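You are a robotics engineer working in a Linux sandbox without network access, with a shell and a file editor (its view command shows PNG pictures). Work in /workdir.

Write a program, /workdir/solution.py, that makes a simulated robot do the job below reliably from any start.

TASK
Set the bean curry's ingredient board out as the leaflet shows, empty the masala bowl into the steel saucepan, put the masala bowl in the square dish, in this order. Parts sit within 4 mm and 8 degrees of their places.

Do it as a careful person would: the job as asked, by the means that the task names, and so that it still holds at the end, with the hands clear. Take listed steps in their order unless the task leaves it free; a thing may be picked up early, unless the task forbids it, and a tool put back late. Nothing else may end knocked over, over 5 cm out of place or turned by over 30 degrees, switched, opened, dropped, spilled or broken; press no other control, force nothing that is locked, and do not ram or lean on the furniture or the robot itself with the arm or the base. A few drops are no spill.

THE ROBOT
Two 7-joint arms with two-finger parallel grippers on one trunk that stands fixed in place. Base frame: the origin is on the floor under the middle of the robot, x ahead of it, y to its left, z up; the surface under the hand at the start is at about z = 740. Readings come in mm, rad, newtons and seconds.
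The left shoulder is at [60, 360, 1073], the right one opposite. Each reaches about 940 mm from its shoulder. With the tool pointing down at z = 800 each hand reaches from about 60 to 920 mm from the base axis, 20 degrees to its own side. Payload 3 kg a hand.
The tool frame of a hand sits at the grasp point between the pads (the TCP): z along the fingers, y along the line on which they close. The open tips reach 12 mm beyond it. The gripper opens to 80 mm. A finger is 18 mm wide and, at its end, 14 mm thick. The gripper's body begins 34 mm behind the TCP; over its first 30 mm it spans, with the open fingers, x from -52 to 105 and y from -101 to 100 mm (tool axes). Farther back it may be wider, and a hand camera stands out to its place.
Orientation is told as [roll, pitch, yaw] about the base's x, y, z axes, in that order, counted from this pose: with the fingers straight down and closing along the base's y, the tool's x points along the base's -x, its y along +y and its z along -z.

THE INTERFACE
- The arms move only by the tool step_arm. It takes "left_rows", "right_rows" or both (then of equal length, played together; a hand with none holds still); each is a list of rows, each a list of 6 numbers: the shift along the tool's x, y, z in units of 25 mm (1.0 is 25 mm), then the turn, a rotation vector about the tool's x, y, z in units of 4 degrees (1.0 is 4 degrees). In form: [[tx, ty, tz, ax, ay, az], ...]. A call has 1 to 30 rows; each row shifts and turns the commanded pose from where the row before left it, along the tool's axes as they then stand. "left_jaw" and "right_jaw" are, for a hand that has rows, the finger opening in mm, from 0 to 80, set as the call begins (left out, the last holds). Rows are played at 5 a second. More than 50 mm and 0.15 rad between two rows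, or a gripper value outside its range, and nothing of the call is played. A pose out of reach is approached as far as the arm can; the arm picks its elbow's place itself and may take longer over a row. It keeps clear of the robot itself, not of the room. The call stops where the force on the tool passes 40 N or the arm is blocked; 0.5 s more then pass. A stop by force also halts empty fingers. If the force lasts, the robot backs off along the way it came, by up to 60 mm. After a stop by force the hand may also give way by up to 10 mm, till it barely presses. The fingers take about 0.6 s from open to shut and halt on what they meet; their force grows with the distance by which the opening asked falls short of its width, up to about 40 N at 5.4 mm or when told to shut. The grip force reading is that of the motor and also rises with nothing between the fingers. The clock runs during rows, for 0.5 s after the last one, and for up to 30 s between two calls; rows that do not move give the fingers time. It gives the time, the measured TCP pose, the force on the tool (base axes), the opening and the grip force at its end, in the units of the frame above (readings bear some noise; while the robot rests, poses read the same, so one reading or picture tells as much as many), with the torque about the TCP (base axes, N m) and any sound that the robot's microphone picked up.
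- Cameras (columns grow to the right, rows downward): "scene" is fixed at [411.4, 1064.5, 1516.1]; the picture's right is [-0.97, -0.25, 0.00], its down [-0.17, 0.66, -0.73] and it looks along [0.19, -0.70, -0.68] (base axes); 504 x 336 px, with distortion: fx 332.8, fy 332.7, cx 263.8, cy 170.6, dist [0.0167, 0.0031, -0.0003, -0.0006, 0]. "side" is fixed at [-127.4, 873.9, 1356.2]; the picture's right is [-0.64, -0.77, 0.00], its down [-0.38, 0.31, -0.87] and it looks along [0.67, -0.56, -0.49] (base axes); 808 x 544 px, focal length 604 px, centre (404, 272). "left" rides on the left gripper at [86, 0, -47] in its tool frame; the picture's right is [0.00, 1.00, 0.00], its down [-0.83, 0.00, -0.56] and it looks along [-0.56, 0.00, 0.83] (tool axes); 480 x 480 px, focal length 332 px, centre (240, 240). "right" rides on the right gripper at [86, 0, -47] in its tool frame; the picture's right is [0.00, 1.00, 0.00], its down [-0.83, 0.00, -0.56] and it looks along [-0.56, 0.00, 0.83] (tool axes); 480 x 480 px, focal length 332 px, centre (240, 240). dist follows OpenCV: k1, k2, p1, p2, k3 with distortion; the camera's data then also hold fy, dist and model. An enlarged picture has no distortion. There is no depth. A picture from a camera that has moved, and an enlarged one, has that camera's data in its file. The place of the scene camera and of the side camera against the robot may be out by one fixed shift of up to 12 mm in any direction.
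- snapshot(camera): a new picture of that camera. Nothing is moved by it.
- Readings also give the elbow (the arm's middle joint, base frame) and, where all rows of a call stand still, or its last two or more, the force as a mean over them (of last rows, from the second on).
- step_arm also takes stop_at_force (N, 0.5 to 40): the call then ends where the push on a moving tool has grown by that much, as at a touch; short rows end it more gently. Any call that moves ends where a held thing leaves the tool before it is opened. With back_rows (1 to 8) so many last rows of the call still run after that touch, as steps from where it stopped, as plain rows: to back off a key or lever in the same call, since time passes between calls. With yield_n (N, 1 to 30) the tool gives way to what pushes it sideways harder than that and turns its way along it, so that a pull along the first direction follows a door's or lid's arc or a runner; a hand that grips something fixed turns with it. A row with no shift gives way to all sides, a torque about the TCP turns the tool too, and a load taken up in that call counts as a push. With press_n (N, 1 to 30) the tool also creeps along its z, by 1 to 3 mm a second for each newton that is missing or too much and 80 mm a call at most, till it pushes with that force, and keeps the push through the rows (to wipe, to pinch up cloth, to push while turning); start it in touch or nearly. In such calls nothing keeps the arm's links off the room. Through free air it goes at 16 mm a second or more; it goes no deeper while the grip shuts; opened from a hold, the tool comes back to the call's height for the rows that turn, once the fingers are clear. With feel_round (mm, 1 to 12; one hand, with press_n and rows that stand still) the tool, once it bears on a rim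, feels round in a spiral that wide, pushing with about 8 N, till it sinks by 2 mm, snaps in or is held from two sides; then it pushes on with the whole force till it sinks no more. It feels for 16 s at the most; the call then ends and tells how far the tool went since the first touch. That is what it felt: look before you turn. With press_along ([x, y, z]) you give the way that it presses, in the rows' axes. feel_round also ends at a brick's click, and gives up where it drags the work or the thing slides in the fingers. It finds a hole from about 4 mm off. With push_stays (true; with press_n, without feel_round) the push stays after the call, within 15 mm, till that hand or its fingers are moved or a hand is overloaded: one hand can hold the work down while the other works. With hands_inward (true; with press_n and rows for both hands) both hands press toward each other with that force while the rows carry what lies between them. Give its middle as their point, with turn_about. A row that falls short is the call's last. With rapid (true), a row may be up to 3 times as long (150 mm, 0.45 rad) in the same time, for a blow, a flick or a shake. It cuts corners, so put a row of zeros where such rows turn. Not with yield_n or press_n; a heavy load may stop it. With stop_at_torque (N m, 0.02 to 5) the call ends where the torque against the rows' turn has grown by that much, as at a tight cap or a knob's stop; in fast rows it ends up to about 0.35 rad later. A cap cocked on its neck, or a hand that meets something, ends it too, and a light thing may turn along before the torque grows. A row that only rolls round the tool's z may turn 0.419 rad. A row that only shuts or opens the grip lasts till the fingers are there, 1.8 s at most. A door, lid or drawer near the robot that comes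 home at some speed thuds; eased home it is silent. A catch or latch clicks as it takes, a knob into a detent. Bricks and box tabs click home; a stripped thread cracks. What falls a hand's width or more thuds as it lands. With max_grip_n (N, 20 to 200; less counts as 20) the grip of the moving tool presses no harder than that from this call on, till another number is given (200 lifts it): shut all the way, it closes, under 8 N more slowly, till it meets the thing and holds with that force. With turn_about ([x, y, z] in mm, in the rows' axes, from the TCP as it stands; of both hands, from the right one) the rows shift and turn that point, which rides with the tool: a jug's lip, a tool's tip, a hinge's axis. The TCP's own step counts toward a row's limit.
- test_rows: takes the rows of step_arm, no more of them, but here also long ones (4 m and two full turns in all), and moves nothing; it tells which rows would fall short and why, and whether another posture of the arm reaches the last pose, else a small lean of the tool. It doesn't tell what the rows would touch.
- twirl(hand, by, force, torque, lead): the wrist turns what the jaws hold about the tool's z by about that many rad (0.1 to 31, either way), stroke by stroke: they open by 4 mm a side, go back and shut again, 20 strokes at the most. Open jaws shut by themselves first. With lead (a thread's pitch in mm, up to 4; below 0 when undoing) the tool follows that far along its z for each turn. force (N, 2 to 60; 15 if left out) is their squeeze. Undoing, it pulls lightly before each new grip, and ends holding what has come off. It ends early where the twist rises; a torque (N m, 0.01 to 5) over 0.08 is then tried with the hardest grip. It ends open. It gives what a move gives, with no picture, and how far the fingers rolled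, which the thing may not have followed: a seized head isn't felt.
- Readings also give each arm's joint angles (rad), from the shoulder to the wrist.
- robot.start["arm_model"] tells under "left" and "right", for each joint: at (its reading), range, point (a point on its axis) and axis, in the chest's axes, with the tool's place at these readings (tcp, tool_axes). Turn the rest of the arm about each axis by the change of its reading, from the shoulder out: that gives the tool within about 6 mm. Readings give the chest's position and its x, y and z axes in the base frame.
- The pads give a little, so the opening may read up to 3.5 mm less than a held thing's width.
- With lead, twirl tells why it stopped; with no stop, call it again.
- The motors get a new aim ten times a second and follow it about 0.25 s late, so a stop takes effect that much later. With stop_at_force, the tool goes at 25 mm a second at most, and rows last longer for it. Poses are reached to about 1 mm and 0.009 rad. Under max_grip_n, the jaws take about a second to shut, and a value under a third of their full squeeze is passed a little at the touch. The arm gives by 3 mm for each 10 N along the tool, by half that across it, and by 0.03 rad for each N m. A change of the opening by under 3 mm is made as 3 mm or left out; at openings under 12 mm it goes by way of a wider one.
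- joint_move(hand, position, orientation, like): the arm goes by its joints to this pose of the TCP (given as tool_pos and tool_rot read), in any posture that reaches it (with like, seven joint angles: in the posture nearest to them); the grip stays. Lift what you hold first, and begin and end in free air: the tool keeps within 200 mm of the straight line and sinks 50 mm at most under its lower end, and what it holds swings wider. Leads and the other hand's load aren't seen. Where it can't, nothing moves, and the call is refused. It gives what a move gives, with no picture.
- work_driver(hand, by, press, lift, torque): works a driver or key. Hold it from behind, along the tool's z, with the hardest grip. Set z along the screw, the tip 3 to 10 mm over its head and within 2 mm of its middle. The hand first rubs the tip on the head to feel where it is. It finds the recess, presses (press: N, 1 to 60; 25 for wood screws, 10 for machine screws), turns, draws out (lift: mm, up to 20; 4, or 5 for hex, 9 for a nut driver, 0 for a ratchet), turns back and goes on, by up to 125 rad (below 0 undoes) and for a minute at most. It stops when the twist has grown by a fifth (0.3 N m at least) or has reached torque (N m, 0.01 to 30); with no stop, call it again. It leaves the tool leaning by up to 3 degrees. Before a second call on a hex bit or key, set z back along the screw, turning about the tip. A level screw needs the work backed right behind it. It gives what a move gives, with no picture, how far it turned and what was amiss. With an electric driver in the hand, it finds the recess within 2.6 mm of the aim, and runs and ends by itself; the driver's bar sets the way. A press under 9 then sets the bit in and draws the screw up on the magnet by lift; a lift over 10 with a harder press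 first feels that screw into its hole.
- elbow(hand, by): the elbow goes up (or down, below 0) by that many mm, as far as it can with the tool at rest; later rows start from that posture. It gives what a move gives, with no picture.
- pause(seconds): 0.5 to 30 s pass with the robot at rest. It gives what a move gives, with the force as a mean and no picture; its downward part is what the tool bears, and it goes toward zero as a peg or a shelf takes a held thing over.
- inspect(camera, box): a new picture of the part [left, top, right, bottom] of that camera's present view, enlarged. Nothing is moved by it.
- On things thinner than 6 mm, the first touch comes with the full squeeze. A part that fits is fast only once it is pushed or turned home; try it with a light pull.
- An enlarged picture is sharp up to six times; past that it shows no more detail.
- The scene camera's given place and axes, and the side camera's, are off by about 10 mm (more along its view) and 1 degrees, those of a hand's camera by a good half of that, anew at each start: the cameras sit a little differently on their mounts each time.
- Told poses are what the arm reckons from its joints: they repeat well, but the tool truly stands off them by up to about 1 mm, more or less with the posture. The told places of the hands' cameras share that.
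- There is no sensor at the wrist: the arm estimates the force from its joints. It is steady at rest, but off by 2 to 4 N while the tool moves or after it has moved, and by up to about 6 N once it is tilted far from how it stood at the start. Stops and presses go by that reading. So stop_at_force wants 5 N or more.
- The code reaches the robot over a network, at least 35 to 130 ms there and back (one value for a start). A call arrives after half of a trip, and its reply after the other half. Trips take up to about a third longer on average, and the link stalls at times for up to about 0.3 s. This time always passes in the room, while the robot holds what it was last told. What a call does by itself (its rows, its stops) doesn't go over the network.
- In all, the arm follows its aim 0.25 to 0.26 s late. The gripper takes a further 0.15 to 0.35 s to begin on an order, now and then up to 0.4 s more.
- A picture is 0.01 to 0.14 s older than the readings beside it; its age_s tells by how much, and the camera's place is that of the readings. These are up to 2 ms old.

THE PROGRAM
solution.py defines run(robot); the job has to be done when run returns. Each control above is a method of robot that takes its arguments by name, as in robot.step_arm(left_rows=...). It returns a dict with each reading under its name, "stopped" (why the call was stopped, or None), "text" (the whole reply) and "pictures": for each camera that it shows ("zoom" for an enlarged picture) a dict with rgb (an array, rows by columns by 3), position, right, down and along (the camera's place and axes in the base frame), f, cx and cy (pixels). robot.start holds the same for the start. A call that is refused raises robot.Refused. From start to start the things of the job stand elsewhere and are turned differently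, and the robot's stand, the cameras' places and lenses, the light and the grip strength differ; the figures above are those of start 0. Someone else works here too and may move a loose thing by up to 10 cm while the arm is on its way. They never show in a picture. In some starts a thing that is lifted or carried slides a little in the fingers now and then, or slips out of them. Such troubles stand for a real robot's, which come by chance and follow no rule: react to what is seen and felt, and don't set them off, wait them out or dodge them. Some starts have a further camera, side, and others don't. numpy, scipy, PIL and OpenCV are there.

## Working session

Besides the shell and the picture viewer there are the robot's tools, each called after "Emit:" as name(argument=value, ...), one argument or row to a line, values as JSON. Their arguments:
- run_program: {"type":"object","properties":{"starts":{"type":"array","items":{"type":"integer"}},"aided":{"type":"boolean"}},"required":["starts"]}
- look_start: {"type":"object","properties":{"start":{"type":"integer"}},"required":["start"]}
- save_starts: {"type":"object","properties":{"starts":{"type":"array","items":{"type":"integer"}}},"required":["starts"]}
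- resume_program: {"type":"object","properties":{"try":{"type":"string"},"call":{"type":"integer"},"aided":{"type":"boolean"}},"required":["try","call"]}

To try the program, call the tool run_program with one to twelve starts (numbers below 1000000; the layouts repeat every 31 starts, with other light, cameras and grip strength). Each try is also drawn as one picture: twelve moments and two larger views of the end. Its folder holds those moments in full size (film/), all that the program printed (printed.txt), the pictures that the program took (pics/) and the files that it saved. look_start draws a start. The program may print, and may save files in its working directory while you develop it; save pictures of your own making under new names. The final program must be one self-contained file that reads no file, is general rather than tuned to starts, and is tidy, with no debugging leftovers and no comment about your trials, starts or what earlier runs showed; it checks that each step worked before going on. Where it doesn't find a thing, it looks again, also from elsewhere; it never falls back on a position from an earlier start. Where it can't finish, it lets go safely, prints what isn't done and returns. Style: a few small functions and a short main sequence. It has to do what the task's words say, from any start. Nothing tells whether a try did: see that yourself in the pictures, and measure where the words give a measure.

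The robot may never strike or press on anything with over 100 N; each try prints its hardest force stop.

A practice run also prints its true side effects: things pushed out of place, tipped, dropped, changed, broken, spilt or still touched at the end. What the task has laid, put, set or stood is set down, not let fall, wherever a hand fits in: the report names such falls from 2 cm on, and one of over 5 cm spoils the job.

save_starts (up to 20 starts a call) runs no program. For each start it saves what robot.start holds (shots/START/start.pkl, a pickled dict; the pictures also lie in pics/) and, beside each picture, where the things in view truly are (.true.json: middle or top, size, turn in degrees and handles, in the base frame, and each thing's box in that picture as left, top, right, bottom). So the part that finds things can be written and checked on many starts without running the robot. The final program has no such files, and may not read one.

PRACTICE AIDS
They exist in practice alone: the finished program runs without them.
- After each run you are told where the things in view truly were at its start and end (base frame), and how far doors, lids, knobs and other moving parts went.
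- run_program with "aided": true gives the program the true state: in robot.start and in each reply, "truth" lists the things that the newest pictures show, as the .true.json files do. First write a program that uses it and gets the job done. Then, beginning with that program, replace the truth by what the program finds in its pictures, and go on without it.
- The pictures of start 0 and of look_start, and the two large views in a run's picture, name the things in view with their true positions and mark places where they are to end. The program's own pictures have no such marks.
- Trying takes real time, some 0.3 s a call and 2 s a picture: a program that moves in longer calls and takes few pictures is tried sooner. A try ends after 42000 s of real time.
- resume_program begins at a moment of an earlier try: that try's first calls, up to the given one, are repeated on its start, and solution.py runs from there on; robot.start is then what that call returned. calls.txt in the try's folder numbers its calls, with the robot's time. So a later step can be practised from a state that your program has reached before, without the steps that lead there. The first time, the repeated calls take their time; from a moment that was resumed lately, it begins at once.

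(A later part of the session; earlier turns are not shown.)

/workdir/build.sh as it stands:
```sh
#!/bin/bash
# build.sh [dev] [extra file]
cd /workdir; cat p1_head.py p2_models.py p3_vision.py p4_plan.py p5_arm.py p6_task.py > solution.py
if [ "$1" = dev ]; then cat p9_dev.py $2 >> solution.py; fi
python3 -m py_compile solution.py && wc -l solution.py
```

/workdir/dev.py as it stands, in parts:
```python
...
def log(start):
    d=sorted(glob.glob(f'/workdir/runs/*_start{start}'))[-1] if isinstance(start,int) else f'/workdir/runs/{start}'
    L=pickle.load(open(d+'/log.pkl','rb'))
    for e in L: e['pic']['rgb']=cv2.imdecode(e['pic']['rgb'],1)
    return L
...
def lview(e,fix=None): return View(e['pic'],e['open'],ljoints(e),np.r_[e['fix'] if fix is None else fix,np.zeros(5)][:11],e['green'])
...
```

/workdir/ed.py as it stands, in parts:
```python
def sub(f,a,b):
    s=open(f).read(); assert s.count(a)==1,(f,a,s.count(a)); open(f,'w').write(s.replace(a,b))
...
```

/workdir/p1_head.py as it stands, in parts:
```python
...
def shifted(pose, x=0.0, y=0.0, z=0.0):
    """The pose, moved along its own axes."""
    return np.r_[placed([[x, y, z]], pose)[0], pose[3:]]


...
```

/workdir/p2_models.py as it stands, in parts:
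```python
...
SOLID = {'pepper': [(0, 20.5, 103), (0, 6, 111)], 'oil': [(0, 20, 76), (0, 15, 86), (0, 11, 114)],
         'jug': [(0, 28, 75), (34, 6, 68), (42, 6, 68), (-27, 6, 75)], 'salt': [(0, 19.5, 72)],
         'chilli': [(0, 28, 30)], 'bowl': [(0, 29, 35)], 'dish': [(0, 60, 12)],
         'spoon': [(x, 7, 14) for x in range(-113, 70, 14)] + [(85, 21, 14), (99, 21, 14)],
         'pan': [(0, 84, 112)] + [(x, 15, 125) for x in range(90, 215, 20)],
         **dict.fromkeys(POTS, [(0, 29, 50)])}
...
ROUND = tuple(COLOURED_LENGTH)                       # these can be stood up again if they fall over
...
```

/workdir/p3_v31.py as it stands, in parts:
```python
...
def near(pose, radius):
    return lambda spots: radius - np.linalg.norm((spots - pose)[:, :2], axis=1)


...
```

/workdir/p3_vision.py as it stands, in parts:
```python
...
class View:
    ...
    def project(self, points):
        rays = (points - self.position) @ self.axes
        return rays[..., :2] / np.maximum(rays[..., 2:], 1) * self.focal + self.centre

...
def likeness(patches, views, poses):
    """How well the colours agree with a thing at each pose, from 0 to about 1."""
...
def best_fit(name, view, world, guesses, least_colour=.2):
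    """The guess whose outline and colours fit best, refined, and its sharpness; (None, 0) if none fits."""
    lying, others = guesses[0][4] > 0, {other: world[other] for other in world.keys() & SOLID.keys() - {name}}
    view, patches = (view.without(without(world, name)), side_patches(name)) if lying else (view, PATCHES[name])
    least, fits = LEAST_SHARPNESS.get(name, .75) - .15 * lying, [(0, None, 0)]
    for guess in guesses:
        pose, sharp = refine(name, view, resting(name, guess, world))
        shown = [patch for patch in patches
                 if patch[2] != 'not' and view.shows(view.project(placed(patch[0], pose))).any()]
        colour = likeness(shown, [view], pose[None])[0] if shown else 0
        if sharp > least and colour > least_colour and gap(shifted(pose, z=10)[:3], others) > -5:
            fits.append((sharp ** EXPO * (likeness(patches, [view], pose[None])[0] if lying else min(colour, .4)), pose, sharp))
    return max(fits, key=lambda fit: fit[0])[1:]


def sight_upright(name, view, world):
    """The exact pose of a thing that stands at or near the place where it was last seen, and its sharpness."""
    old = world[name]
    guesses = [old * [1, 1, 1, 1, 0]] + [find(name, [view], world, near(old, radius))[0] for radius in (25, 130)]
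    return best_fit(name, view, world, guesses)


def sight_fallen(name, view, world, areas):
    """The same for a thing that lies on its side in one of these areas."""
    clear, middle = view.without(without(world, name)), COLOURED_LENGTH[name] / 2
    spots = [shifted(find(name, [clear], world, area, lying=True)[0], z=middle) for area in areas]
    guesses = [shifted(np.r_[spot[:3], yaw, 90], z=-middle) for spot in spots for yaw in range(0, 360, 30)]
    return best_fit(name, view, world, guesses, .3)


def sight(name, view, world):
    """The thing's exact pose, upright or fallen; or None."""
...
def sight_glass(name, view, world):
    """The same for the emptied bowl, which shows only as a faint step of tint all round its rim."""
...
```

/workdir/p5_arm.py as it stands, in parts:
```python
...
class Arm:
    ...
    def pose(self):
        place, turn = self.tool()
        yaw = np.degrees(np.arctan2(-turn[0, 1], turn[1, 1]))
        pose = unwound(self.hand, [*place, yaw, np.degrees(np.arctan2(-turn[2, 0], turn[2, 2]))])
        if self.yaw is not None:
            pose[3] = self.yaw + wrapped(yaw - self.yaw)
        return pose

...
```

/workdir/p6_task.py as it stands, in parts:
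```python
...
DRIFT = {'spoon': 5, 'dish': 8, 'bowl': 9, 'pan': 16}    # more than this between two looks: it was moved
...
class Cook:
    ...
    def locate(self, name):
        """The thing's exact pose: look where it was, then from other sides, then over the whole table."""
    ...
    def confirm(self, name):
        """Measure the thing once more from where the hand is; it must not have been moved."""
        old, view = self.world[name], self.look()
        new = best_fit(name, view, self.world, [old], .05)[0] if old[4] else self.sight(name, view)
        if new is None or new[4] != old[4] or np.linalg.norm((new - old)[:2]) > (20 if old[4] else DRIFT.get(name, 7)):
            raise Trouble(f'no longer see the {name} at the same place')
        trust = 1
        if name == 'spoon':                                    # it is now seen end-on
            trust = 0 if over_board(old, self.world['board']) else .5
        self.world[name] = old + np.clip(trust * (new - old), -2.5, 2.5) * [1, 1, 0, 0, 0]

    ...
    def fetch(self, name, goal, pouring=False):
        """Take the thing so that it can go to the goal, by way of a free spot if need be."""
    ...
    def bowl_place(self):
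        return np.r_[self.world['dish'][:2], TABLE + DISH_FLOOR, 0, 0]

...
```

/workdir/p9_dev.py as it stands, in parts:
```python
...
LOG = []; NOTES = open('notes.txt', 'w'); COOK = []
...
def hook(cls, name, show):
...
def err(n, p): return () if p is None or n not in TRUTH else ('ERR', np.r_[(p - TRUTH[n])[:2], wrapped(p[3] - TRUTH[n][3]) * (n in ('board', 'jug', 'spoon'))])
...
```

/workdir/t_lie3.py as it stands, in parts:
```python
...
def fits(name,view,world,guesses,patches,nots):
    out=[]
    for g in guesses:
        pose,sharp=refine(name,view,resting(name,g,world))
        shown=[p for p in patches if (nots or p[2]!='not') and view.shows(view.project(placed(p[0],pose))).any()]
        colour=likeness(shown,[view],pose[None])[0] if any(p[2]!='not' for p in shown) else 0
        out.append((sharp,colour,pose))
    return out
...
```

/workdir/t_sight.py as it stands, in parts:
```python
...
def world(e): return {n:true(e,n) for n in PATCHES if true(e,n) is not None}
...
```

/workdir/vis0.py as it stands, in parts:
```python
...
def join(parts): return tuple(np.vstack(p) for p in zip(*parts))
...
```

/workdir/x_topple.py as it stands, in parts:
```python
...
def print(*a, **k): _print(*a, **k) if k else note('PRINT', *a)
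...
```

```bash
cd /workdir && cat t_lie5.py t1.py p9_dev.py x_topple.py ed.py n.sh ev.sh tp.sh; ls runs
```

```text
from dev import *
import sys,re
ims=[]
for d in sorted(glob.glob(f'runs/{sys.argv[1]}_*')):
    L=log(d.split('/')[1]); out={}
    for l in open(d+'/notes.txt'):
        m=re.match(r'\S+ sight (\d+) ([a-z ]+?) (\[|None)',l)
        if not m or m[2] not in sys.argv[2].split(','): continue
        e=L[int(m[1])]; n=m[2]; T=e['truth'][n]; v=lview(e); v.rgb=e['pic']['rgb']
        if e['tag']!='look_at' or T[4]<60 or not (abs(v.project(T[:3])-240)<190).all() or len(out.get(n,[]))>=8: continue
        p=sight(n,v,e['world']); r='-'
        if p is not None: r=('L' if p[4] else 'U')+f"{np.linalg.norm((shifted(p,z=SOLID[n][0][2]/2)[:3]-T[:3])[:2]):.0f}@{p[3]%360:.0f}"
        out.setdefault(n,[]).append(r); ims.append(cv2.resize(vdraw(v,[(n,p,(255,0,255))],2,T[:3]),(200,200),interpolation=cv2.INTER_AREA))
    print(d[-3:],out)
tile(ims[:32],8,'a')
from dev import *
import dev,time,re
C=pickle.load(open('bowl_cases.pkl','rb'))
for dev.EXPO in (3,8):
  out=[]
  for v,W,T in C:
    p=sight('bowl',v,W); out.append('-' if p is None else f"{'L' if p[4] else 'U'}{np.linalg.norm((shifted(p,z=17)[:3]-T)[:2]):.0f}@{p[3]%360:.0f}/{refine('bowl',v,p)[1]:.2f}")
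  print(*out)
print('upright on fallen',[round(float(sight_upright('bowl',v,W)[1]),2) for v,W,T in C])
dev.EXPO=1
for d in sorted(glob.glob('runs/025_*')+glob.glob('runs/026_*')+glob.glob('runs/033_*')):
    run=d[5:]; L=log(run); out=[]
    for l in open(f'runs/{run}/notes.txt'):
        m=re.match(r'\S+ sight (\d+) bowl (\[|None)',l)
        if m and L[int(m[1])]['truth'].get('bowl',np.zeros(5))[4]<20 and L[int(m[1])]['tag']=='look_at':
            e=L[int(m[1])]; v=lview(e); p,s=sight_upright('bowl',v,e['world']); out.append(f"{s:.2f}/{sight_fallen('bowl',v,e['world'],[near(p,20)])[1]:.2f}")
    print(*out,end=' ')


# ---- dev hooks
import pickle, sys, time, traceback
np.set_printoptions(suppress=True, precision=1, linewidth=200)
LOG = []; NOTES = open('notes.txt', 'w'); COOK = []
def note(*a): print(COOK[0].arm.reply['time'] if COOK else '', *a, file=NOTES, flush=True)
def hook(cls, name, show):
    f = getattr(cls, name) if cls else globals()[name]
    def g(*a, **k):
        try: r = f(*a, **k)
        except Trouble as t: note(name, 'TROUBLE', t); raise
        s = show(a, k, r)
        if s is not None: note(name, *s)
        return r
    setattr(cls, name, g) if cls else globals().__setitem__(name, g)
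_vi = View.__init__
def vi(self, picture, opening, joints, mount, green=None):
    _vi(self, picture, opening, joints, mount, green); c = COOK[0]
    LOG.append(dict(tag=sys._getframe(2).f_code.co_name, pic={**picture, 'rgb': cv2.imencode('.jpg', picture['rgb'], [1, 97])[1]}, open=opening, fix=mount.copy(), green=green, t=c.arm.reply['time'],
                    hand=c.arm.hand, q=c.arm.read('joint angles'), pose=c.arm.pose(), world={k: v.copy() for k, v in c.world.items()}, load=c.load, hold=c.hold, seated=list(c.seated), truth=dict(TRUTH)))
View.__init__ = vi
NAMES={'oil cruet':'oil','pepper grinder':'pepper','salt cellar':'salt','tomato jug':'jug','chickpea pot':'chickpeas','butter bean pot':'butter beans','baked bean pot':'baked beans','chilli dish':'chilli','masala bowl':'bowl','curry spoon':'spoon','steel saucepan':'pan','saucer':'dish','ingredient board':'board'}
TRUTH = {}
def take_truth(r):
    T = r.get('truth') or []
    for a in (T.get('things', []) if isinstance(T, dict) else T):
        if a['name'] in NAMES:
            n = NAMES[a['name']]; p = np.r_[a.get('centre', a.get('top')), a['yaw'], 0]
            TRUTH[n] = np.r_[shifted(p, -{'jug': 11, 'pan': 65}.get(n, 0))[:4], a.get('tilt', 0)]
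    return r
def err(n, p): return () if p is None or n not in TRUTH else ('ERR', np.r_[(p - TRUTH[n])[:2], wrapped(p[3] - TRUTH[n][3]) * (n in ('board', 'jug', 'spoon'))])
hook(Cook, '__init__', lambda a, k, r: COOK.append(a[0]))
hook(None, 'sight', lambda a, k, r: (len(LOG) - 1, a[0], r, 'T', TRUTH.get(a[0]), 'd', None if r is None else (r - a[2][a[0]])[:2], *err(a[0], r)))
hook(None, 'sight_glass', lambda a, k, r: (len(LOG) - 1, r, None if r is None else ((r - a[2]['dish'])[:2], round(refine('bowl', a[1], r)[1], 2)), *err('bowl', r)))
hook(None, 'rim_light', lambda a, k, r: (len(LOG) - 1, round(float(r), 3), TRUTH.get('spoon')))
hook(None, 'jug_turn', lambda a, k, r: (r[0][3], round(r[1], 2)))
hook(None, 'fit_board', lambda a, k, r: (len(LOG) - 1, r[0][[0, 1, 3]], round(r[2], 2), *err('board', r[0]), *([str(r[1].round(2).tolist())] if a[3] == WITH_JOINTS else [])))
hook(Cook, 'pick', lambda a, k, r: (*a[1:], a[0].hold, a[0].arm.read('opening'), a[0].arm.read('grip_force')))
hook(Cook, 'lower', lambda a, k, r: (round(r, 1),))
hook(Arm, 'press_down', lambda a, k, r: (k, a[0].pose(), str(a[0].reply['stopped'])[30:70]))
hook(Cook, 'is_set', lambda a, k, r: (a[1], (a[0].world[a[1]] - place_of(a[1], a[0].world['board']))[:4]) if over_board(a[0].world[a[1]], a[0].world['board']) else None)
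hook(None, 'masala_share', lambda a, k, r: (len(LOG) - 1, round(r, 4)))
hook(None, 'plan_detour', lambda a, k, r: (a[0], r[0]))
hook(None, 'plan_pour', lambda a, k, r: (len(r), r[0][0]))
hook(Arm, 'reaches', lambda a, k, r: None if r else (a[0].hand, a[0].pose(), a[1][-1], np.degrees(a[0].read('joint angles')).round()))
hook(Arm, 'follow', lambda a, k, r: (a[1][-1], a[0].pose(), r, [l for l in a[0].reply['text'].split('\n') if 'short' in l or 'sound' in l]) if (r and 'stop_at_force' not in k) or 'sound' in a[0].reply['text'] or 'short' in a[0].reply['text'] else None)
hook(Arm, 'play', lambda a, k, r: ('FORCE', np.array(a[0].read('force')), k, r) if np.linalg.norm(a[0].read('force')) > 22 or (r and 'asked' not in r and 'left the tool' not in r and 'sank' not in r) else None)
hook(Arm, 'unwind', lambda a, k, r: (np.degrees(a[0].read('joint angles')),))
_run = run
def run(robot):
    class Spy:
        def __getattr__(s, k):
            f = getattr(robot, k)
            return (lambda *a, **kw: take_truth(f(*a, **kw))) if k in ('snapshot', 'step_arm', 'inspect') else f
    try: _run(Spy())
    finally: pickle.dump(LOG, open('log.pkl', 'wb'))
    if 'board' in TRUTH:
        B = TRUTH['board'] * [1, 1, 1, 1, 0]
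        note('END', ' '.join(f"{n[:6]}{np.r_[((TRUTH[n] - place_of(n, B))[:3] @ axes(B))[:2], TRUTH[n][2], wrapped(TRUTH[n][3] - B[3]) * (n in POINTING), TRUTH[n][4]].round(1).tolist()}" for n in PLACES), 'bowl', (TRUTH['bowl'] - TRUTH['dish'])[:2], TRUTH['bowl'][2])

# ---- practice only: tip things over to exercise the recovery
TRIES = 4
DONE = set()
_print = print
def print(*a, **k): _print(*a, **k) if k else note('PRINT', *a)
def tip(self, name, goal, pouring=False):
    if name in DONE: return
    DONE.add(name); XR = np.random.default_rng(int(self.world[name][0] * 1000))
    self.locate(name); self.fetch(name, goal, pouring)
    p = self.arm.pose(); tilt = (-1 if p[4] > 0 else 1) if abs(p[4]) > 5 else XR.choice([-.8, 1])
    tilt *= 75 if name in ('bowl', 'chilli') else 52
    u = (goal - p)[:2]; u *= XR.uniform(0, 25) / np.linalg.norm(u)
    try: self.arm.move(within_reach(self.arm.hand, line(p, p + [*u, XR.uniform(5, 30) * (name not in ('bowl', 'chilli')), 0, tilt])))
    except Trouble: pass
    self.arm.set_jaw(80); self.world[name][:2] = self.load_points(self.arm.pose()).mean(0)[:2]; self.load = None; self.arm.rise(70); self.arm.rest(2)
    note('TIPPED', name)
_so = Cook.set_out
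def set_out(self, name):
    if name in ROUND: tip(self, name, place_of(name, self.world['board']))
    _so(self, name); note('SET', name)
Cook.set_out = set_out
_eb = Cook.empty_bowl
def empty_bowl(self):
    tip(self, 'bowl', self.bowl_place(), True); _eb(self); note('SET bowl')
Cook.empty_bowl = empty_bowl
_pe = Cook.persist
def pe(self, step, *a):
    if step.__name__ == 'put_bowl_in_dish' or a == ('spoon',): return True
    if not _pe(self, step, *a): note('GAVE UP', a)
    return True
Cook.persist = pe
def sub(f,a,b):
    s=open(f).read(); assert s.count(a)==1,(f,a,s.count(a)); open(f,'w').write(s.replace(a,b))
def between(f,a,b,new):
    s=open(f).read(); assert s.count(a)==1,(f,a,s.count(a)); i=s.index(a); j=s.index(b,i+1) if b else len(s); open(f,'w').write(s[:i]+new+s[j:])
#!/bin/bash
# n.sh START FROM_REGEX COUNT
d=$(ls -d /workdir/runs/*_start$1 | tail -1); grep -m1 -A${3:-20} -E "$2" $d/notes.txt | sed -E 's/ +/ /g; s/\[ /[/g; s/ \]/]/g' | cut -c1-${4:-150}
#!/bin/bash
# ev.sh RUN : troubles and worst end errors of each start
for d in /workdir/runs/$1_*; do echo "== ${d##*start}"; grep -E "^[0-9.]+ (follow|reaches)|FORCE|feel_round" $d/notes.txt | sed -E 's/ +/ /g; s/\[ /[/g; s/ \]/]/g; s/hand out of reach, approached as far as the arm can//; s/; the commanded pose is now the measured one//' | cut -c1-${2:-210} | head -5
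grep END $d/notes.txt | python3 -c "
import sys,re,numpy as np
for l in sys.stdin:
    v={n:eval(a) for n,a in re.findall(r'(\w+) ?(\[[^\]]*,[^\]]*\])',l)}; print('END',{n:a for n,a in v.items() if np.hypot(*a[:2])>2.2 or abs(a[3])>3 or a[4]>1.5}, l[l.index('bowl'):].strip())"; done
#!/bin/bash
# tp.sh RUN : short story of each tipped thing
for d in /workdir/runs/$1_*; do echo "== ${d##*start}"; python3 - $d/notes.txt <<'P'
import sys,re
on=False
for l in open(sys.argv[1]):
    w=l.split()
    if len(w)<2: continue
    k=w[1]
    if k=='TIPPED': on=True; t0=float(w[0]); out=[f"{w[0]} {' '.join(w[2:])}:"]; first=True; name=w[2]
    elif not on: continue
    elif k=='sight' and w[3]==name:
        m=re.search(r'T \[([^\]]*)\]',l); T=[float(x) for x in m.group(1).split()] if m else None
        p=re.search(r'\[([^\]]*)\] T',l); p=[float(x) for x in p.group(1).split()] if p else None
        if first: out.append(f"T{T[2]:.0f}/{T[4]:.0f}"); first=False
        out.append('-' if p is None else 'L' if p[4] else 'U')
    elif k=='pick' and 'TROUBLE' not in l: out.append('pick')
    elif k=='PRINT': out.append('<'+re.sub(r'Trouble: |the |there is ','',' '.join(w[2:]))[:24]+'>')
    elif k in('SET','GAVE'): print(' '.join(out),k,round(float(w[0])-t0)); on=False
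P
done
003_start0
004_start0
005_start0
006_start0
007_start1
007_start8
008_start0
008_start11
009_start20
009_start8
010_start32
010_start33
010_start34
010_start35
010_start37
010_start38
010_start40
010_start41
010_start43
010_start44
010_start45
010_start46
011_start62
011_start70
012_start62
012_start70
013_start62
013_start63
013_start67
013_start79
013_start90
014_start62
014_start63
014_start67
014_start79
014_start90
015_start100
015_start102
015_start103
015_start94
015_start95
015_start96
015_start97
015_start99
016_start96
017_start104
017_start105
017_start106
017_start107
017_start119
017_start123
017_start96
017_start99
018_start108
018_start109
018_start111
019_start108
019_start109
019_start111
019_start112
019_start113
019_start114
019_start115
019_start116
019_start117
019_start118
019_start120
019_start122
020_start101
020_start110
020_start113
020_start121
020_start93
020_start98
021_start93
022_start108
023_start124
023_start125
023_start126
023_start127
023_start128
023_start129
023_start130
023_start131
023_start132
023_start133
023_start134
023_start135
024_start113
024_start125
024_start128
024_start135
025_start136
025_start137
025_start138
025_start139
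025_start140
025_start141
025_start142
025_start143
025_start144
025_start145
025_start146
025_start147
026_start148
026_start149
026_start150
026_start151
026_start152
026_start153
026_start154
026_start155
026_start156
026_start157
026_start158
026_start160
027_start141
027_start155
028_start161
028_start163
028_start172
028_start176
029_start155
030_start165
030_start167
030_start168
030_start175
031_start186
031_start187
031_start188
031_start189
031_start190
031_start191
031_start192
031_start193
031_start194
031_start195
031_start196
031_start197
032_start96
032_start97
032_start98
032_start99
033_start96
033_start97
033_start98
033_start99
```

```bash
cd /workdir && head -12 dev.py && cat > t_lie6.py <<'E'
from dev import *
import dev,sys,re
for d in sorted(glob.glob('runs/033_*')):
    L=log(d.split('/')[1]); out={}
    for l in open(d+'/notes.txt'):
        m=re.match(r'\S+ sight (\d+) ([a-z ]+?) (\[|None)',l)
        if not m or m[2]=='bowl' or m[2] not in ROUND: continue
        e=L[int(m[1])]; n=m[2]; T=e['truth'][n]; v=lview(e)
        if e['tag']!='look_at' or T[4]<60 or not (abs(v.project(T[:3])-240)<190).all() or len(out.get(n,[]))>=4: continue
        rs=[]
        for dev.EXPO in (1,8):
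            p=sight(n,v,e['world']); r='-'
            if p is not None: r=('L' if p[4] else 'U')+f"{np.linalg.norm((shifted(p,z=SOLID[n][0][2]/2)[:3]-T[:3])[:2]):.0f}@{p[3]%360:.0f}"
            rs.append(r)
        out.setdefault(n,[]).append('|'.join(rs))
    print(d[-3:],out,flush=True)
E
time python3 t_lie6.py
```

```text
from util import *
for _f in ('p1_head','p2_models','p3_vision','p4_plan','p5_arm','p6_task'): exec(open(f'/workdir/{_f}.py').read())
np.set_printoptions(suppress=True,precision=2,linewidth=170)
OLD={'butter beans':'butter','baked beans':'baked'}
def view(e): return View(e['pic'],e['open'],e['fix'])
def true(e,n):
    p=e['W'].get(OLD.get(n,n))
    if p is None: return None
    p=np.r_[p,0]
    if n=='jug': p=shifted(p,-2.2)
    if e['tag'].split()[0] not in('lift','hover'): p[2]=740 if p[2]<745 else 751
    return p
t96 {'pepper': ['L2@300|L2@300', 'L5@91|L5@91', 'L14@271|L5@91', 'L4@91|L3@91'], 'oil': ['L18@221|L18@219', 'L20@90|L20@90'], 'jug': ['L2@314|L0@315', 'L1@315|L1@315', 'L1@333|L1@333', 'L1@333|L1@333'], 'salt': ['L2@220|L2@220', 'L2@221|L2@221', 'L2@269|L2@269'], 'chilli': ['L2@260|L2@260', 'L2@258|L2@258', 'L1@260|L1@260', 'L2@262|L2@262']}
t97 {'pepper': ['-|-', 'L384@71|L384@70'], 'oil': ['L19@260|L19@260'], 'jug': ['L1@334|L24@337', 'L2@333|L2@333'], 'chilli': ['L2@10|L2@10', 'L1@9|L1@10']}
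t98 {'pepper': ['L26@183|L26@183', 'L12@8|L8@8', 'L23@183|L23@183', 'L9@3|L9@4'], 'oil': ['L17@239|L17@239'], 'jug': ['L3@302|L3@302', 'L2@299|L2@299', 'L3@101|L12@102'], 'salt': ['L4@339|L1@339', 'L2@90|L2@90'], 'chilli': ['L3@282|L3@278', 'L2@280|L2@280', 'L1@280|L1@280', 'L2@277|L2@277']}
t99 {'pepper': ['L3@194|L3@194', 'L2@194|L2@194'], 'oil': ['-|-', '-|-', '-|-', '-|-'], 'jug': ['L2@52|L2@51', 'L5@47|L10@52'], 'salt': ['L0@33|L0@33', 'L1@31|L1@31']}
real	3m53.175s
user	3m54.338s
sys	0m4.780s
```

```bash
cd /workdir && python3 - <<'E'
from ed import *
sub('p3_vision.py','''            fits.append((sharp ** EXPO * (likeness(patches, [view], pose[None])[0] if lying else min(colour, .4)), pose, sharp))
''','''            merit = likeness(patches, [view], pose[None])[0] if lying else min(colour, .4)
            fits.append((merit * sharp ** (8 if lying and name == 'bowl' else 1), pose, sharp))
''')
sub('p6_task.py','''        new = best_fit(name, view, self.world, [old], .05)[0] if old[4] else self.sight(name, view)
        if new is None or new[4] != old[4] or np.linalg.norm((new - old)[:2]) > (20 if old[4] else DRIFT.get(name, 7)):
''','''        if name == 'bowl' and self.emptied:
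            new = sight_glass(name, view, self.world)
        else:
            new, _ = best_fit(name, view, self.world, [old], .05) if old[4] else sight_upright(name, view, self.world)
        if new is None or np.linalg.norm((new - old)[:2]) > (20 if old[4] else DRIFT.get(name, 7)):
''')
sub('p9_dev.py','''hook(None, 'sight_glass',''','''hook(Cook, 'confirm', lambda a, k, r: (len(LOG) - 1, a[1], *err(a[1], a[0].world[a[1]])))
hook(None, 'sight_glass',''')
E
sed -i 's/^for dev.EXPO in (3,8):/for _ in (1,):/' t1.py; ./build.sh dev x_topple.py; awk 'length>120' p[1-6]_{head,models,vision,plan,arm,task}.py 2>/dev/null; time python3 t1.py
```

```text
1505 solution.py
L5@102/0.57 L4@100/0.59 L4@2/0.68 L5@8/0.67 L6@2/0.70 L4@135/0.62 L3@165/0.64 L4@191/0.59 L5@113/0.56 L5@108/0.54 L4@107/0.63 L4@103/0.51 L7@117/0.60
upright on fallen [0.0, 0.0, 0.41, 0.0, 0.0, 0.0, 0.0, 0.0, 0.0, 0.0, 0.0, 0.0, 0.0]
0.87/0.42 0.71/0.00 0.84/0.36 0.93/0.43 0.76/0.40 0.93/0.42 0.83/0.38 0.63/0.38 0.83/0.36 0.65/0.43 0.60/0.48 0.88/0.34 0.85/0.45 0.81/0.40 0.88/0.40 0.91/0.00 0.75/0.38 0.76/0.39 0.70/0.45 0.65/0.47 1.01/0.42 0.76/0.33  1.11/0.46 0.81/0.38 0.69/0.50 0.93/0.47 0.77/0.49 0.88/0.35 0.92/0.45 0.91/0.00 0.79/0.47 0.78/0.36 0.69/0.00 0.74/0.31 0.56/0.46 
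real	0m26.927s
user	0m26.135s
sys	0m1.124s
```

```bash
cd /workdir && grep -n -A22 "^def sight(" p3_v31.py; cat > t_m.py <<'E'
from dev import *
import re
for d in sorted(glob.glob('runs/033_*')+glob.glob('runs/032_*')):
    L=log(d.split('/')[1]); out={}
    for l in open(d+'/notes.txt'):
        m=re.match(r'\S+ sight (\d+) ([a-z ]+?) (\[|None)',l)
        if not m or m[2] not in ROUND: continue
        e=L[int(m[1])]; n=m[2]; T=e['truth'].get(n); 
        if T is None or e['tag']!='look_at' or T[4]<60: continue
        v=lview(e); p,s=sight_upright(n,v,e['world'])
        if p is not None and len(out.get(n,[]))<4: out.setdefault(n,[]).append(f"{s:.2f}/{sight_fallen(n,v,e['world'],[near(p,20)])[1]:.2f}")
    print(d[-3:],out,flush=True)
E
time python3 t_m.py
```

```text
222:def sight(name, view, world):
223-    """The thing's exact pose at or near the place where it was last seen, upright or fallen; or None."""
224-    old = world[name]
225-    guesses = [old * [1, 1, 1, 1, 0]] + [find(name, [view], world, near(old, radius))[0] for radius in (25, 130)]
226-    pose, sharp = best_fit(name, view, world, guesses)
227-    if name not in TALL or sharp > 1.2:
228-        return pose
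229-    clear, middle = view.without(without(world, name)), COLOURED_LENGTH[name] / 2
230-    areas = [near(old, 70), near(old, 160)] if pose is None else [near(pose, 20)]
231-    spots = [shifted(find(name, [clear], world, area, lying=True)[0], z=middle) for area in areas]
232-    guesses = [shifted(np.r_[spot[:3], yaw, 90], z=-middle) for spot in spots for yaw in range(0, 360, 30)]
233-    fallen, fallen_sharp = best_fit(name, view, world, guesses, .3)
234-    return fallen if fallen_sharp > sharp else pose
235-
236-
237-def sight_glass(name, view, world):
238-    """The same for the emptied bowl, which shows only as a faint step of tint all round its rim."""
239-    steps = range(-70, 71, 2)
240-    poses = resting(name, world[name] + grid(steps, steps, [0], [0], [0]), world)
241-    poses = poses[(gap(raised(poses, 5)[:, :3], without(world, name)) > 36) | (near(world['dish'], 12)(poses) > 0)]
242-    if not len(poses):
243-        return None
244-    inner, outer = (view.project(placed(ring(radius, 35, 120), poses)) for radius in (25.5, 32.5))
t96 {}
t97 {}
t98 {}
t99 {}
t96 {'salt': ['0.79/1.26', '0.80/1.35']}
t97 {'bowl': ['0.41/0.68']}
t98 {'salt': ['0.90/1.23', '0.92/1.23']}
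t99 {}
real	0m23.125s
user	0m22.981s
sys	0m0.395s
```

```bash
cd /workdir && python3 - <<'E'
from ed import *
sub('p3_vision.py','return fallen if fallen_sharp > sharp else pose','return fallen if fallen_sharp > 1.15 * sharp else pose')
sub('p6_task.py','''            self.locate(name)
        self.fetch('bowl', self.bowl_place(), pouring=True)
''','''            self.locate(name)
        if self.world['bowl'][4]:
            print('The bowl has fallen over, so masala may be spilt.')
        self.fetch('bowl', self.bowl_place(), pouring=True)
''')
sub('x_topple.py',"if name in ROUND: tip","if name in ('chilli', 'pepper', 'chickpeas'): tip")
E
./build.sh dev x_topple.py
```

```text
1507 solution.py
```

Emit:
run_program(
  starts=[97,98,100,101],
  aided=true,
)

```text
start 97: the program ran to its end; ended at 1460 s after 840 calls; force stops 0; side effects: cb pepper on the floor; cb spice was dropped, not set down; picture: runs/034_start97/film.png
truly, at the start (base frame, mm): ingredient board middle [586.0, 110.0, 749.0], turned -90.0 degrees; curry spoon middle [553.0, 357.0, 747.0], turned -4.0 degrees; oil cruet middle [521.0, 499.0, 797.0], turned 118.0 degrees; pepper grinder middle [422.0, 229.0, 795.0], turned -34.0 degrees; salt cellar middle [724.0, 351.0, 776.0], turned 91.0 degrees; tomato jug middle [776.0, 81.0, 778.0], turned 7.0 degrees; chickpea pot middle [693.0, 564.0, 765.0], turned 85.0 degrees; butter bean pot middle [577.0, 604.0, 765.0], turned 40.0 degrees; baked bean pot middle [818.0, 485.0, 765.0], turned -48.0 degrees; chilli dish middle [442.0, 507.0, 755.0], turned -85.0 degrees; masala bowl middle [418.0, 111.0, 757.0], turned -176.0 degrees; steel saucepan middle [761.0, -285.0, 795.0], turned -33.0 degrees; saucer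 top [465.0, -246.0, 744.0], turned 31.0 degrees; cork mat middle [654.0, -249.0, 744.0], turned -80.0 degrees; square dish middle [465.0, -246.0, 746.0], turned 31.0 degrees; leaflet middle [943.0, 137.0, 873.0], turned -87.0 degrees
truly, at the end (base frame, mm): ingredient board middle [586.0, 110.0, 749.0], turned -90.0 degrees; curry spoon middle [553.0, 357.0, 747.0], turned -4.0 degrees; oil cruet middle [669.0, 240.0, 808.0], turned 118.0 degrees; pepper grinder middle [562.0, 7.0, 20.0], turned 168.0 degrees; salt cellar middle [670.0, 79.0, 787.0], turned -10.0 degrees; tomato jug middle [670.0, -20.0, 789.0], turned -91.0 degrees; chickpea pot middle [582.0, 239.0, 776.0], turned 55.0 degrees; butter bean pot middle [582.0, 154.0, 776.0], turned 39.0 degrees; baked bean pot middle [582.0, 67.0, 776.0], turned -98.0 degrees; chilli dish middle [581.0, -19.0, 766.0], turned 118.0 degrees; masala bowl middle [692.0, -233.0, 775.0], turned -94.0 degrees; steel saucepan middle [761.0, -285.0, 795.0], turned -33.0 degrees; saucer top [465.0, -246.0, 744.0], turned 31.0 degrees

start 98: the program ran to its end; ended at 897 s after 542 calls; force stops 0; side effects: cb spice was dropped, not set down; picture: runs/034_start98/film.png
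truly, at the start (base frame, mm): ingredient board middle [667.0, 63.0, 749.0], turned -89.0 degrees; curry spoon middle [565.0, 289.0, 747.0], turned 3.0 degrees; oil cruet middle [736.0, 531.0, 797.0], turned -10.0 degrees; pepper grinder middle [878.0, 203.0, 795.0], turned 172.0 degrees; salt cellar middle [631.0, 372.0, 776.0], turned 117.0 degrees; tomato jug middle [853.0, 52.0, 778.0], turned 103.0 degrees; chickpea pot middle [748.0, 303.0, 765.0], turned -68.0 degrees; butter bean pot middle [539.0, 374.0, 765.0], turned -61.0 degrees; baked bean pot middle [869.0, 439.0, 765.0], turned -140.0 degrees; chilli dish middle [621.0, 490.0, 755.0], turned 151.0 degrees; masala bowl middle [508.0, -213.0, 757.0], turned -45.0 degrees; steel saucepan middle [778.0, -366.0, 795.0], turned -83.0 degrees; saucer top [549.0, -363.0, 744.0], turned -92.0 degrees; cork mat middle [720.0, -279.0, 744.0], turned -98.0 degrees; square dish middle [549.0, -363.0, 746.0], turned -92.0 degrees
truly, at the end (base frame, mm): ingredient board middle [667.0, 63.0, 749.0], turned -89.0 degrees; curry spoon middle [565.0, 289.0, 747.0], turned 3.0 degrees; oil cruet middle [750.0, 193.0, 808.0], turned 1.0 degrees; pepper grinder middle [750.0, 110.0, 806.0], turned 131.0 degrees; salt cellar middle [752.0, 34.0, 787.0], turned 117.0 degrees; tomato jug middle [754.0, -66.0, 789.0], turned -90.0 degrees; chickpea pot middle [662.0, 191.0, 776.0], turned -65.0 degrees; butter bean pot middle [663.0, 106.0, 776.0], turned -60.0 degrees; baked bean pot middle [663.0, 21.0, 776.0], turned -120.0 degrees; chilli dish middle [665.0, -65.0, 766.0], turned 151.0 degrees; masala bowl middle [773.0, -263.0, 774.0], turned -46.0 degrees; steel saucepan middle [778.0, -366.0, 795.0], turned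 -83.0 degrees; saucer top [549.0, -363.0, 744.0], turned -92.0 degrees

start 100: the program ran to its end; ended at 870 s after 532 calls; force stops 0; side effects: cb spice was dropped, not set down; picture: runs/034_start100/film.png
truly, at the start (base frame, mm): ingredient board middle [544.0, -11.0, 749.0], turned -92.0 degrees; curry spoon middle [420.0, 350.0, 747.0], turned 108.0 degrees; oil cruet middle [565.0, 218.0, 797.0], turned -28.0 degrees; pepper grinder middle [716.0, 253.0, 795.0], turned -119.0 degrees; salt cellar middle [785.0, 27.0, 776.0], turned -158.0 degrees; tomato jug middle [737.0, -159.0, 778.0], turned 94.0 degrees; chickpea pot middle [801.0, 278.0, 765.0], turned 180.0 degrees; butter bean pot middle [567.0, 459.0, 765.0], turned 60.0 degrees; baked bean pot middle [705.0, 371.0, 765.0], turned 86.0 degrees; chilli dish middle [609.0, 348.0, 755.0], turned -40.0 degrees; masala bowl middle [467.0, -284.0, 757.0], turned 8.0 degrees; steel saucepan middle [760.0, -415.0, 795.0], turned -121.0 degrees; saucer top [466.0, -459.0, 744.0], turned -75.0 degrees
truly, at the end (base frame, mm): ingredient board middle [544.0, -11.0, 749.0], turned -92.0 degrees; curry spoon middle [420.0, 350.0, 747.0], turned 108.0 degrees; oil cruet middle [633.0, 115.0, 808.0], turned -50.0 degrees; pepper grinder middle [630.0, 33.0, 806.0], turned -35.0 degrees; salt cellar middle [627.0, -45.0, 787.0], turned -140.0 degrees; tomato jug middle [624.0, -143.0, 789.0], turned -93.0 degrees; chickpea pot middle [545.0, 119.0, 776.0], turned -158.0 degrees; butter bean pot middle [542.0, 33.0, 776.0], turned 8.0 degrees; baked bean pot middle [537.0, -54.0, 776.0], turned -36.0 degrees; chilli dish middle [535.0, -140.0, 766.0], turned -65.0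 degrees; masala bowl middle [773.0, -392.0, 774.0], turned -44.0 degrees; steel saucepan middle [760.0, -415.0, 795.0], turned -121.0 degrees; saucer top [466.0, -459.0, 744.0], turned -75.0 degrees

start 101: the program ran to its end; ended at 805 s after 497 calls; force stops 0; side effects: cb spice was dropped, not set down; picture: runs/034_start101/film.png
truly, at the start (base frame, mm): ingredient board middle [676.0, -61.0, 749.0], turned -89.0 degrees; curry spoon middle [688.0, 170.0, 747.0], turned -3.0 degrees; oil cruet middle [857.0, 412.0, 797.0], turned -77.0 degrees; pepper grinder middle [888.0, 194.0, 795.0], turned -134.0 degrees; salt cellar middle [866.0, 19.0, 776.0], turned -168.0 degrees; tomato jug middle [898.0, -89.0, 778.0], turned -160.0 degrees; chickpea pot middle [688.0, 462.0, 765.0], turned -36.0 degrees; butter bean pot middle [542.0, 257.0, 765.0], turned -9.0 degrees; baked bean pot middle [836.0, 302.0, 765.0], turned -4.0 degrees; chilli dish middle [681.0, 328.0, 755.0], turned -15.0 degrees; masala bowl middle [553.0, -346.0, 757.0], turned -113.0 degrees; steel saucepan middle [864.0, -492.0, 788.0], turned -74.0 degrees; saucer top [565.0, -466.0, 744.0], turned -96.0 degrees
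truly, at the end (base frame, mm): ingredient board middle [676.0, -61.0, 749.0], turned -89.0 degrees; curry spoon middle [688.0, 170.0, 747.0], turned -3.0 degrees; oil cruet middle [757.0, 70.0, 808.0], turned -85.0 degrees; pepper grinder middle [769.0, 207.0, 760.0], turned -89.0 degrees; salt cellar middle [760.0, -90.0, 787.0], turned 44.0 degrees; tomato jug middle [763.0, -187.0, 789.0], turned -90.0 degrees; chickpea pot middle [670.0, 68.0, 776.0], turned -94.0 degrees; butter bean pot middle [671.0, -18.0, 776.0], turned -27.0 degrees; baked bean pot middle [673.0, -104.0, 776.0], turned -53.0 degrees; chilli dish middle [676.0, -190.0, 766.0], turned 59.0 degrees; masala bowl middle [676.0, -482.0, 757.0], turned 9.0 degrees; steel saucepan middle [864.0, -492.0, 788.0], turned -74.0 degrees; saucer top [565.0, -466.0, 744.0], turned -96.0 degrees
```

```bash
cd /workdir && ./tp.sh 034; ./n.sh 101 "TIPPED pepper" 50 170; grep -h "cb spice" -r runs/034_*/printed.txt runs/034_*/*.txt | head -3
```

```text
== 100
165.8 pepper: T760/91 L L pick L pick U U pick U SET 122
558.1 chickpeas: T765/0 U U pick U SET 40
622.9 chilli: T755/0 U U <hand does not hold chill> U U pick U SET 68
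773.2 bowl: T766/80 L <The bowl has fallen over> pick U pick SET 86
== 101
216.8 pepper: T760/91 L <no way to bring pepper t> L <no way to bring pepper t> L <no way to bring pepper t> L <no way to bring pepper t> GAVE 32
469.2 chickpeas: T765/0 U U pick U SET 42
535.3 chilli: T766/82 L pick U pick U SET 71
696.9 bowl: T766/80 L <The bowl has fallen over> pick U pick SET 99
== 97
167.8 pepper: T20/91 - - - L - - <could not find pepper> L - - L L - <could not find pepper> L - - L - - <could not find pepper> L - - L - - <could not find pepper> GAVE 742
1106.5 chickpeas: T765/0 U U pick U SET 41
1178.9 chilli: T766/82 L pick U pick U SET 86
== 98
167.7 pepper: T778/91 L pick L pick U pick U SET 104
540.5 chickpeas: T773/24 U pick U SET 36
605.4 chilli: T755/0 U U pick U SET 50
800.5 bowl: T766/80 L <The bowl has fallen over> pick U pick SET 85
216.8 TIPPED pepper
222.7 sight 25 pepper [713. 205.7 759.8 0.9 90.7] T [769. 207. 760. -89. 91.] d [-8. -0.7] ERR [-56. -1.3 0.]
222.7 plan_detour TROUBLE there is no way to bring the pepper to the goal
222.7 PRINT Trouble: there is no way to bring the pepper to the goal
230.2 sight 26 pepper [716. 208.2 759.8 351.7 90.7] T [769. 207. 760. -89. 91.] d [3. 2.5] ERR [-53. 1.2 0.]
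230.2 plan_detour TROUBLE there is no way to bring the pepper to the goal
230.2 PRINT Trouble: there is no way to bring the pepper to the goal
237.2 sight 27 pepper [712.9 208.1 759.8 352.6 90.7] T [769. 207. 760. -89. 91.] d [-3.2 -0.1] ERR [-56.1 1.1 0.]
237.2 plan_detour TROUBLE there is no way to bring the pepper to the goal
237.2 PRINT Trouble: there is no way to bring the pepper to the goal
244.2 sight 28 pepper [713.9 206.2 759.8 0.6 90.7] T [769. 207. 760. -89. 91.] d [1.1 -1.9] ERR [-55.1 -0.8 0.]
244.2 plan_detour TROUBLE there is no way to bring the pepper to the goal
244.2 PRINT Trouble: there is no way to bring the pepper to the goal
248.7 GAVE UP ('pepper',)
253.5 sight 29 oil [858.2 411.5 740. 0. 0.] T [857. 412. 797. -77. 0.] d [2.2 0.] ERR [1.2 -0.5 0.]
260.2 confirm 30 oil ERR [1.1 -0.4 0.]
266.8 pick oil left [0. 0. 100. 0. -20.] [0.5 -0. 101.2 -0.1 -20.2] 20.5 44.1
272.6 fit_board 31 [676.6 -61.1 -88.6] 1.0 ERR [0.6 -0.1 0.4]
275.1 fit_board 32 [676.6 -61.1 -88.6] 0.99 ERR [0.6 -0.1 0.4]
278.0 lower 0.0
287.7 sight 33 oil [757.1 69.7 751. -8.6 0.] T [757. 70. 808. -85. 0.] d [-0.2 -0.3] ERR [0.1 -0.3 0.]
287.7 fit_board 33 [676. -61. -88.6] 1.0 ERR [-0. -0. 0.4]
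287.7 is_set oil [0.3 -0.3 0. 80.1]
287.7 SET oil
307.1 sight 34 jug [906.5 -84.5 740. 0. 0.] T [908.3 -85.2 778. -160. 0.] d [-2.5 -0.2] ERR [-1.8 0.7 160.]
307.1 jug_turn 201.0 1.11
318.0 confirm 36 jug ERR [-1.7 0.3 1.]
324.8 pick jug right [0. 0. 65.9 160. -45.] [0.1 -0. 65.6 -199.9 -44.8] 54.1 36.2
329.4 fit_board 37 [674.8 -62.1 -88.3] 0.8 ERR [-1.2 -1.1 0.7]
331.9 fit_board 38 [674.6 -61.9 -88.4] 0.77 ERR [-1.4 -0.9 0.6]
334.7 lower -0.2
343.0 sight 39 jug [761.6 -174.9 751. 0. 0.] T [763. -176. 789. -90. 0.] d [-0.4 3.6] ERR [-1.4 1.1 90.]
343.0 jug_turn 270.5 0.51
343.0 fit_board 40 [674.7 -60.1 -88.5] 0.98 ERR [-1.3 0.9 0.5]
343.0 is_set jug [-0.1 1.9 0. 359.]
343.0 SET jug
349.9 sight 41 salt [518.6 181. 740. 230. 0.] T [521. 180. 776. 62. 0.] d [-2.8 1.1] ERR [-2.4 1. 0.]
355.8 confirm 42 salt ERR [-1.2 0.7 0.]
362.5 pick salt right [0. 0. 47. 220. 0.] [0.7 0.6 47.4 -140.3 0.1] 35.6 35.6
368.5 fit_board 43 [674.9 -60.3 -88.6] 0.99 ERR [-1.1 0.7 0.4]
371.0 fit_board 44 [675. -60.3 -88.5] 0.94 ERR [-1. 0.7 0.5]
373.9 lower -0.1
382.0 sight 45 salt [758.5 -89.1 751. 0. 0.] T [760. -90. 787. 44. 0.] d [-1.2 0.] ERR [-1.5 0.9 -0.]
382.0 fit_board 45 [674.3 -60. -88.6] 1.0 ERR [-1.7 1. 0.4]
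382.0 is_set salt [-0.6 -0.2 0. 88.6]
382.0 SET salt
388.2 sight 46 butter beans [540. 257.8 740. 0. 0.] T [542. 257. 765. -9. 0.] d [-3.1 -0.7] ERR [-2. 0.8 0.]
403.9 unwind [-6.1 -36.8 -10.7 140.9 -6.6 75.7 -13.]
413.2 confirm 47 butter beans ERR [0.1 -0.1 0.]
420.3 pick butter beans left [0. 0. 37. 220. 0.] [0. 0. 37.1 -140.1 -0.2] 55.4 43.9
425.9 fit_board 48 [676.2 -61.4 -88.6] 0.97 ERR [0.2 -0.4 0.4]
```

```bash
cd /workdir && ./build.sh && awk 'length>120' solution.py; grep -n -i -E "note\(|hook|pickle|EXPO|open\(" solution.py; python3 -m pyflakes solution.py 2>/dev/null; cp solution.py sol_v35.txt; for p in p2_models p3_vision p4_plan p6_task; do cp $p.py ${p%%_*}_v35.py; done
```

```text
1414 solution.py
321:                cv2.fillConvexPoly(self.free, cv2.convexHull(np.int32(self.project(points))), 0)
```

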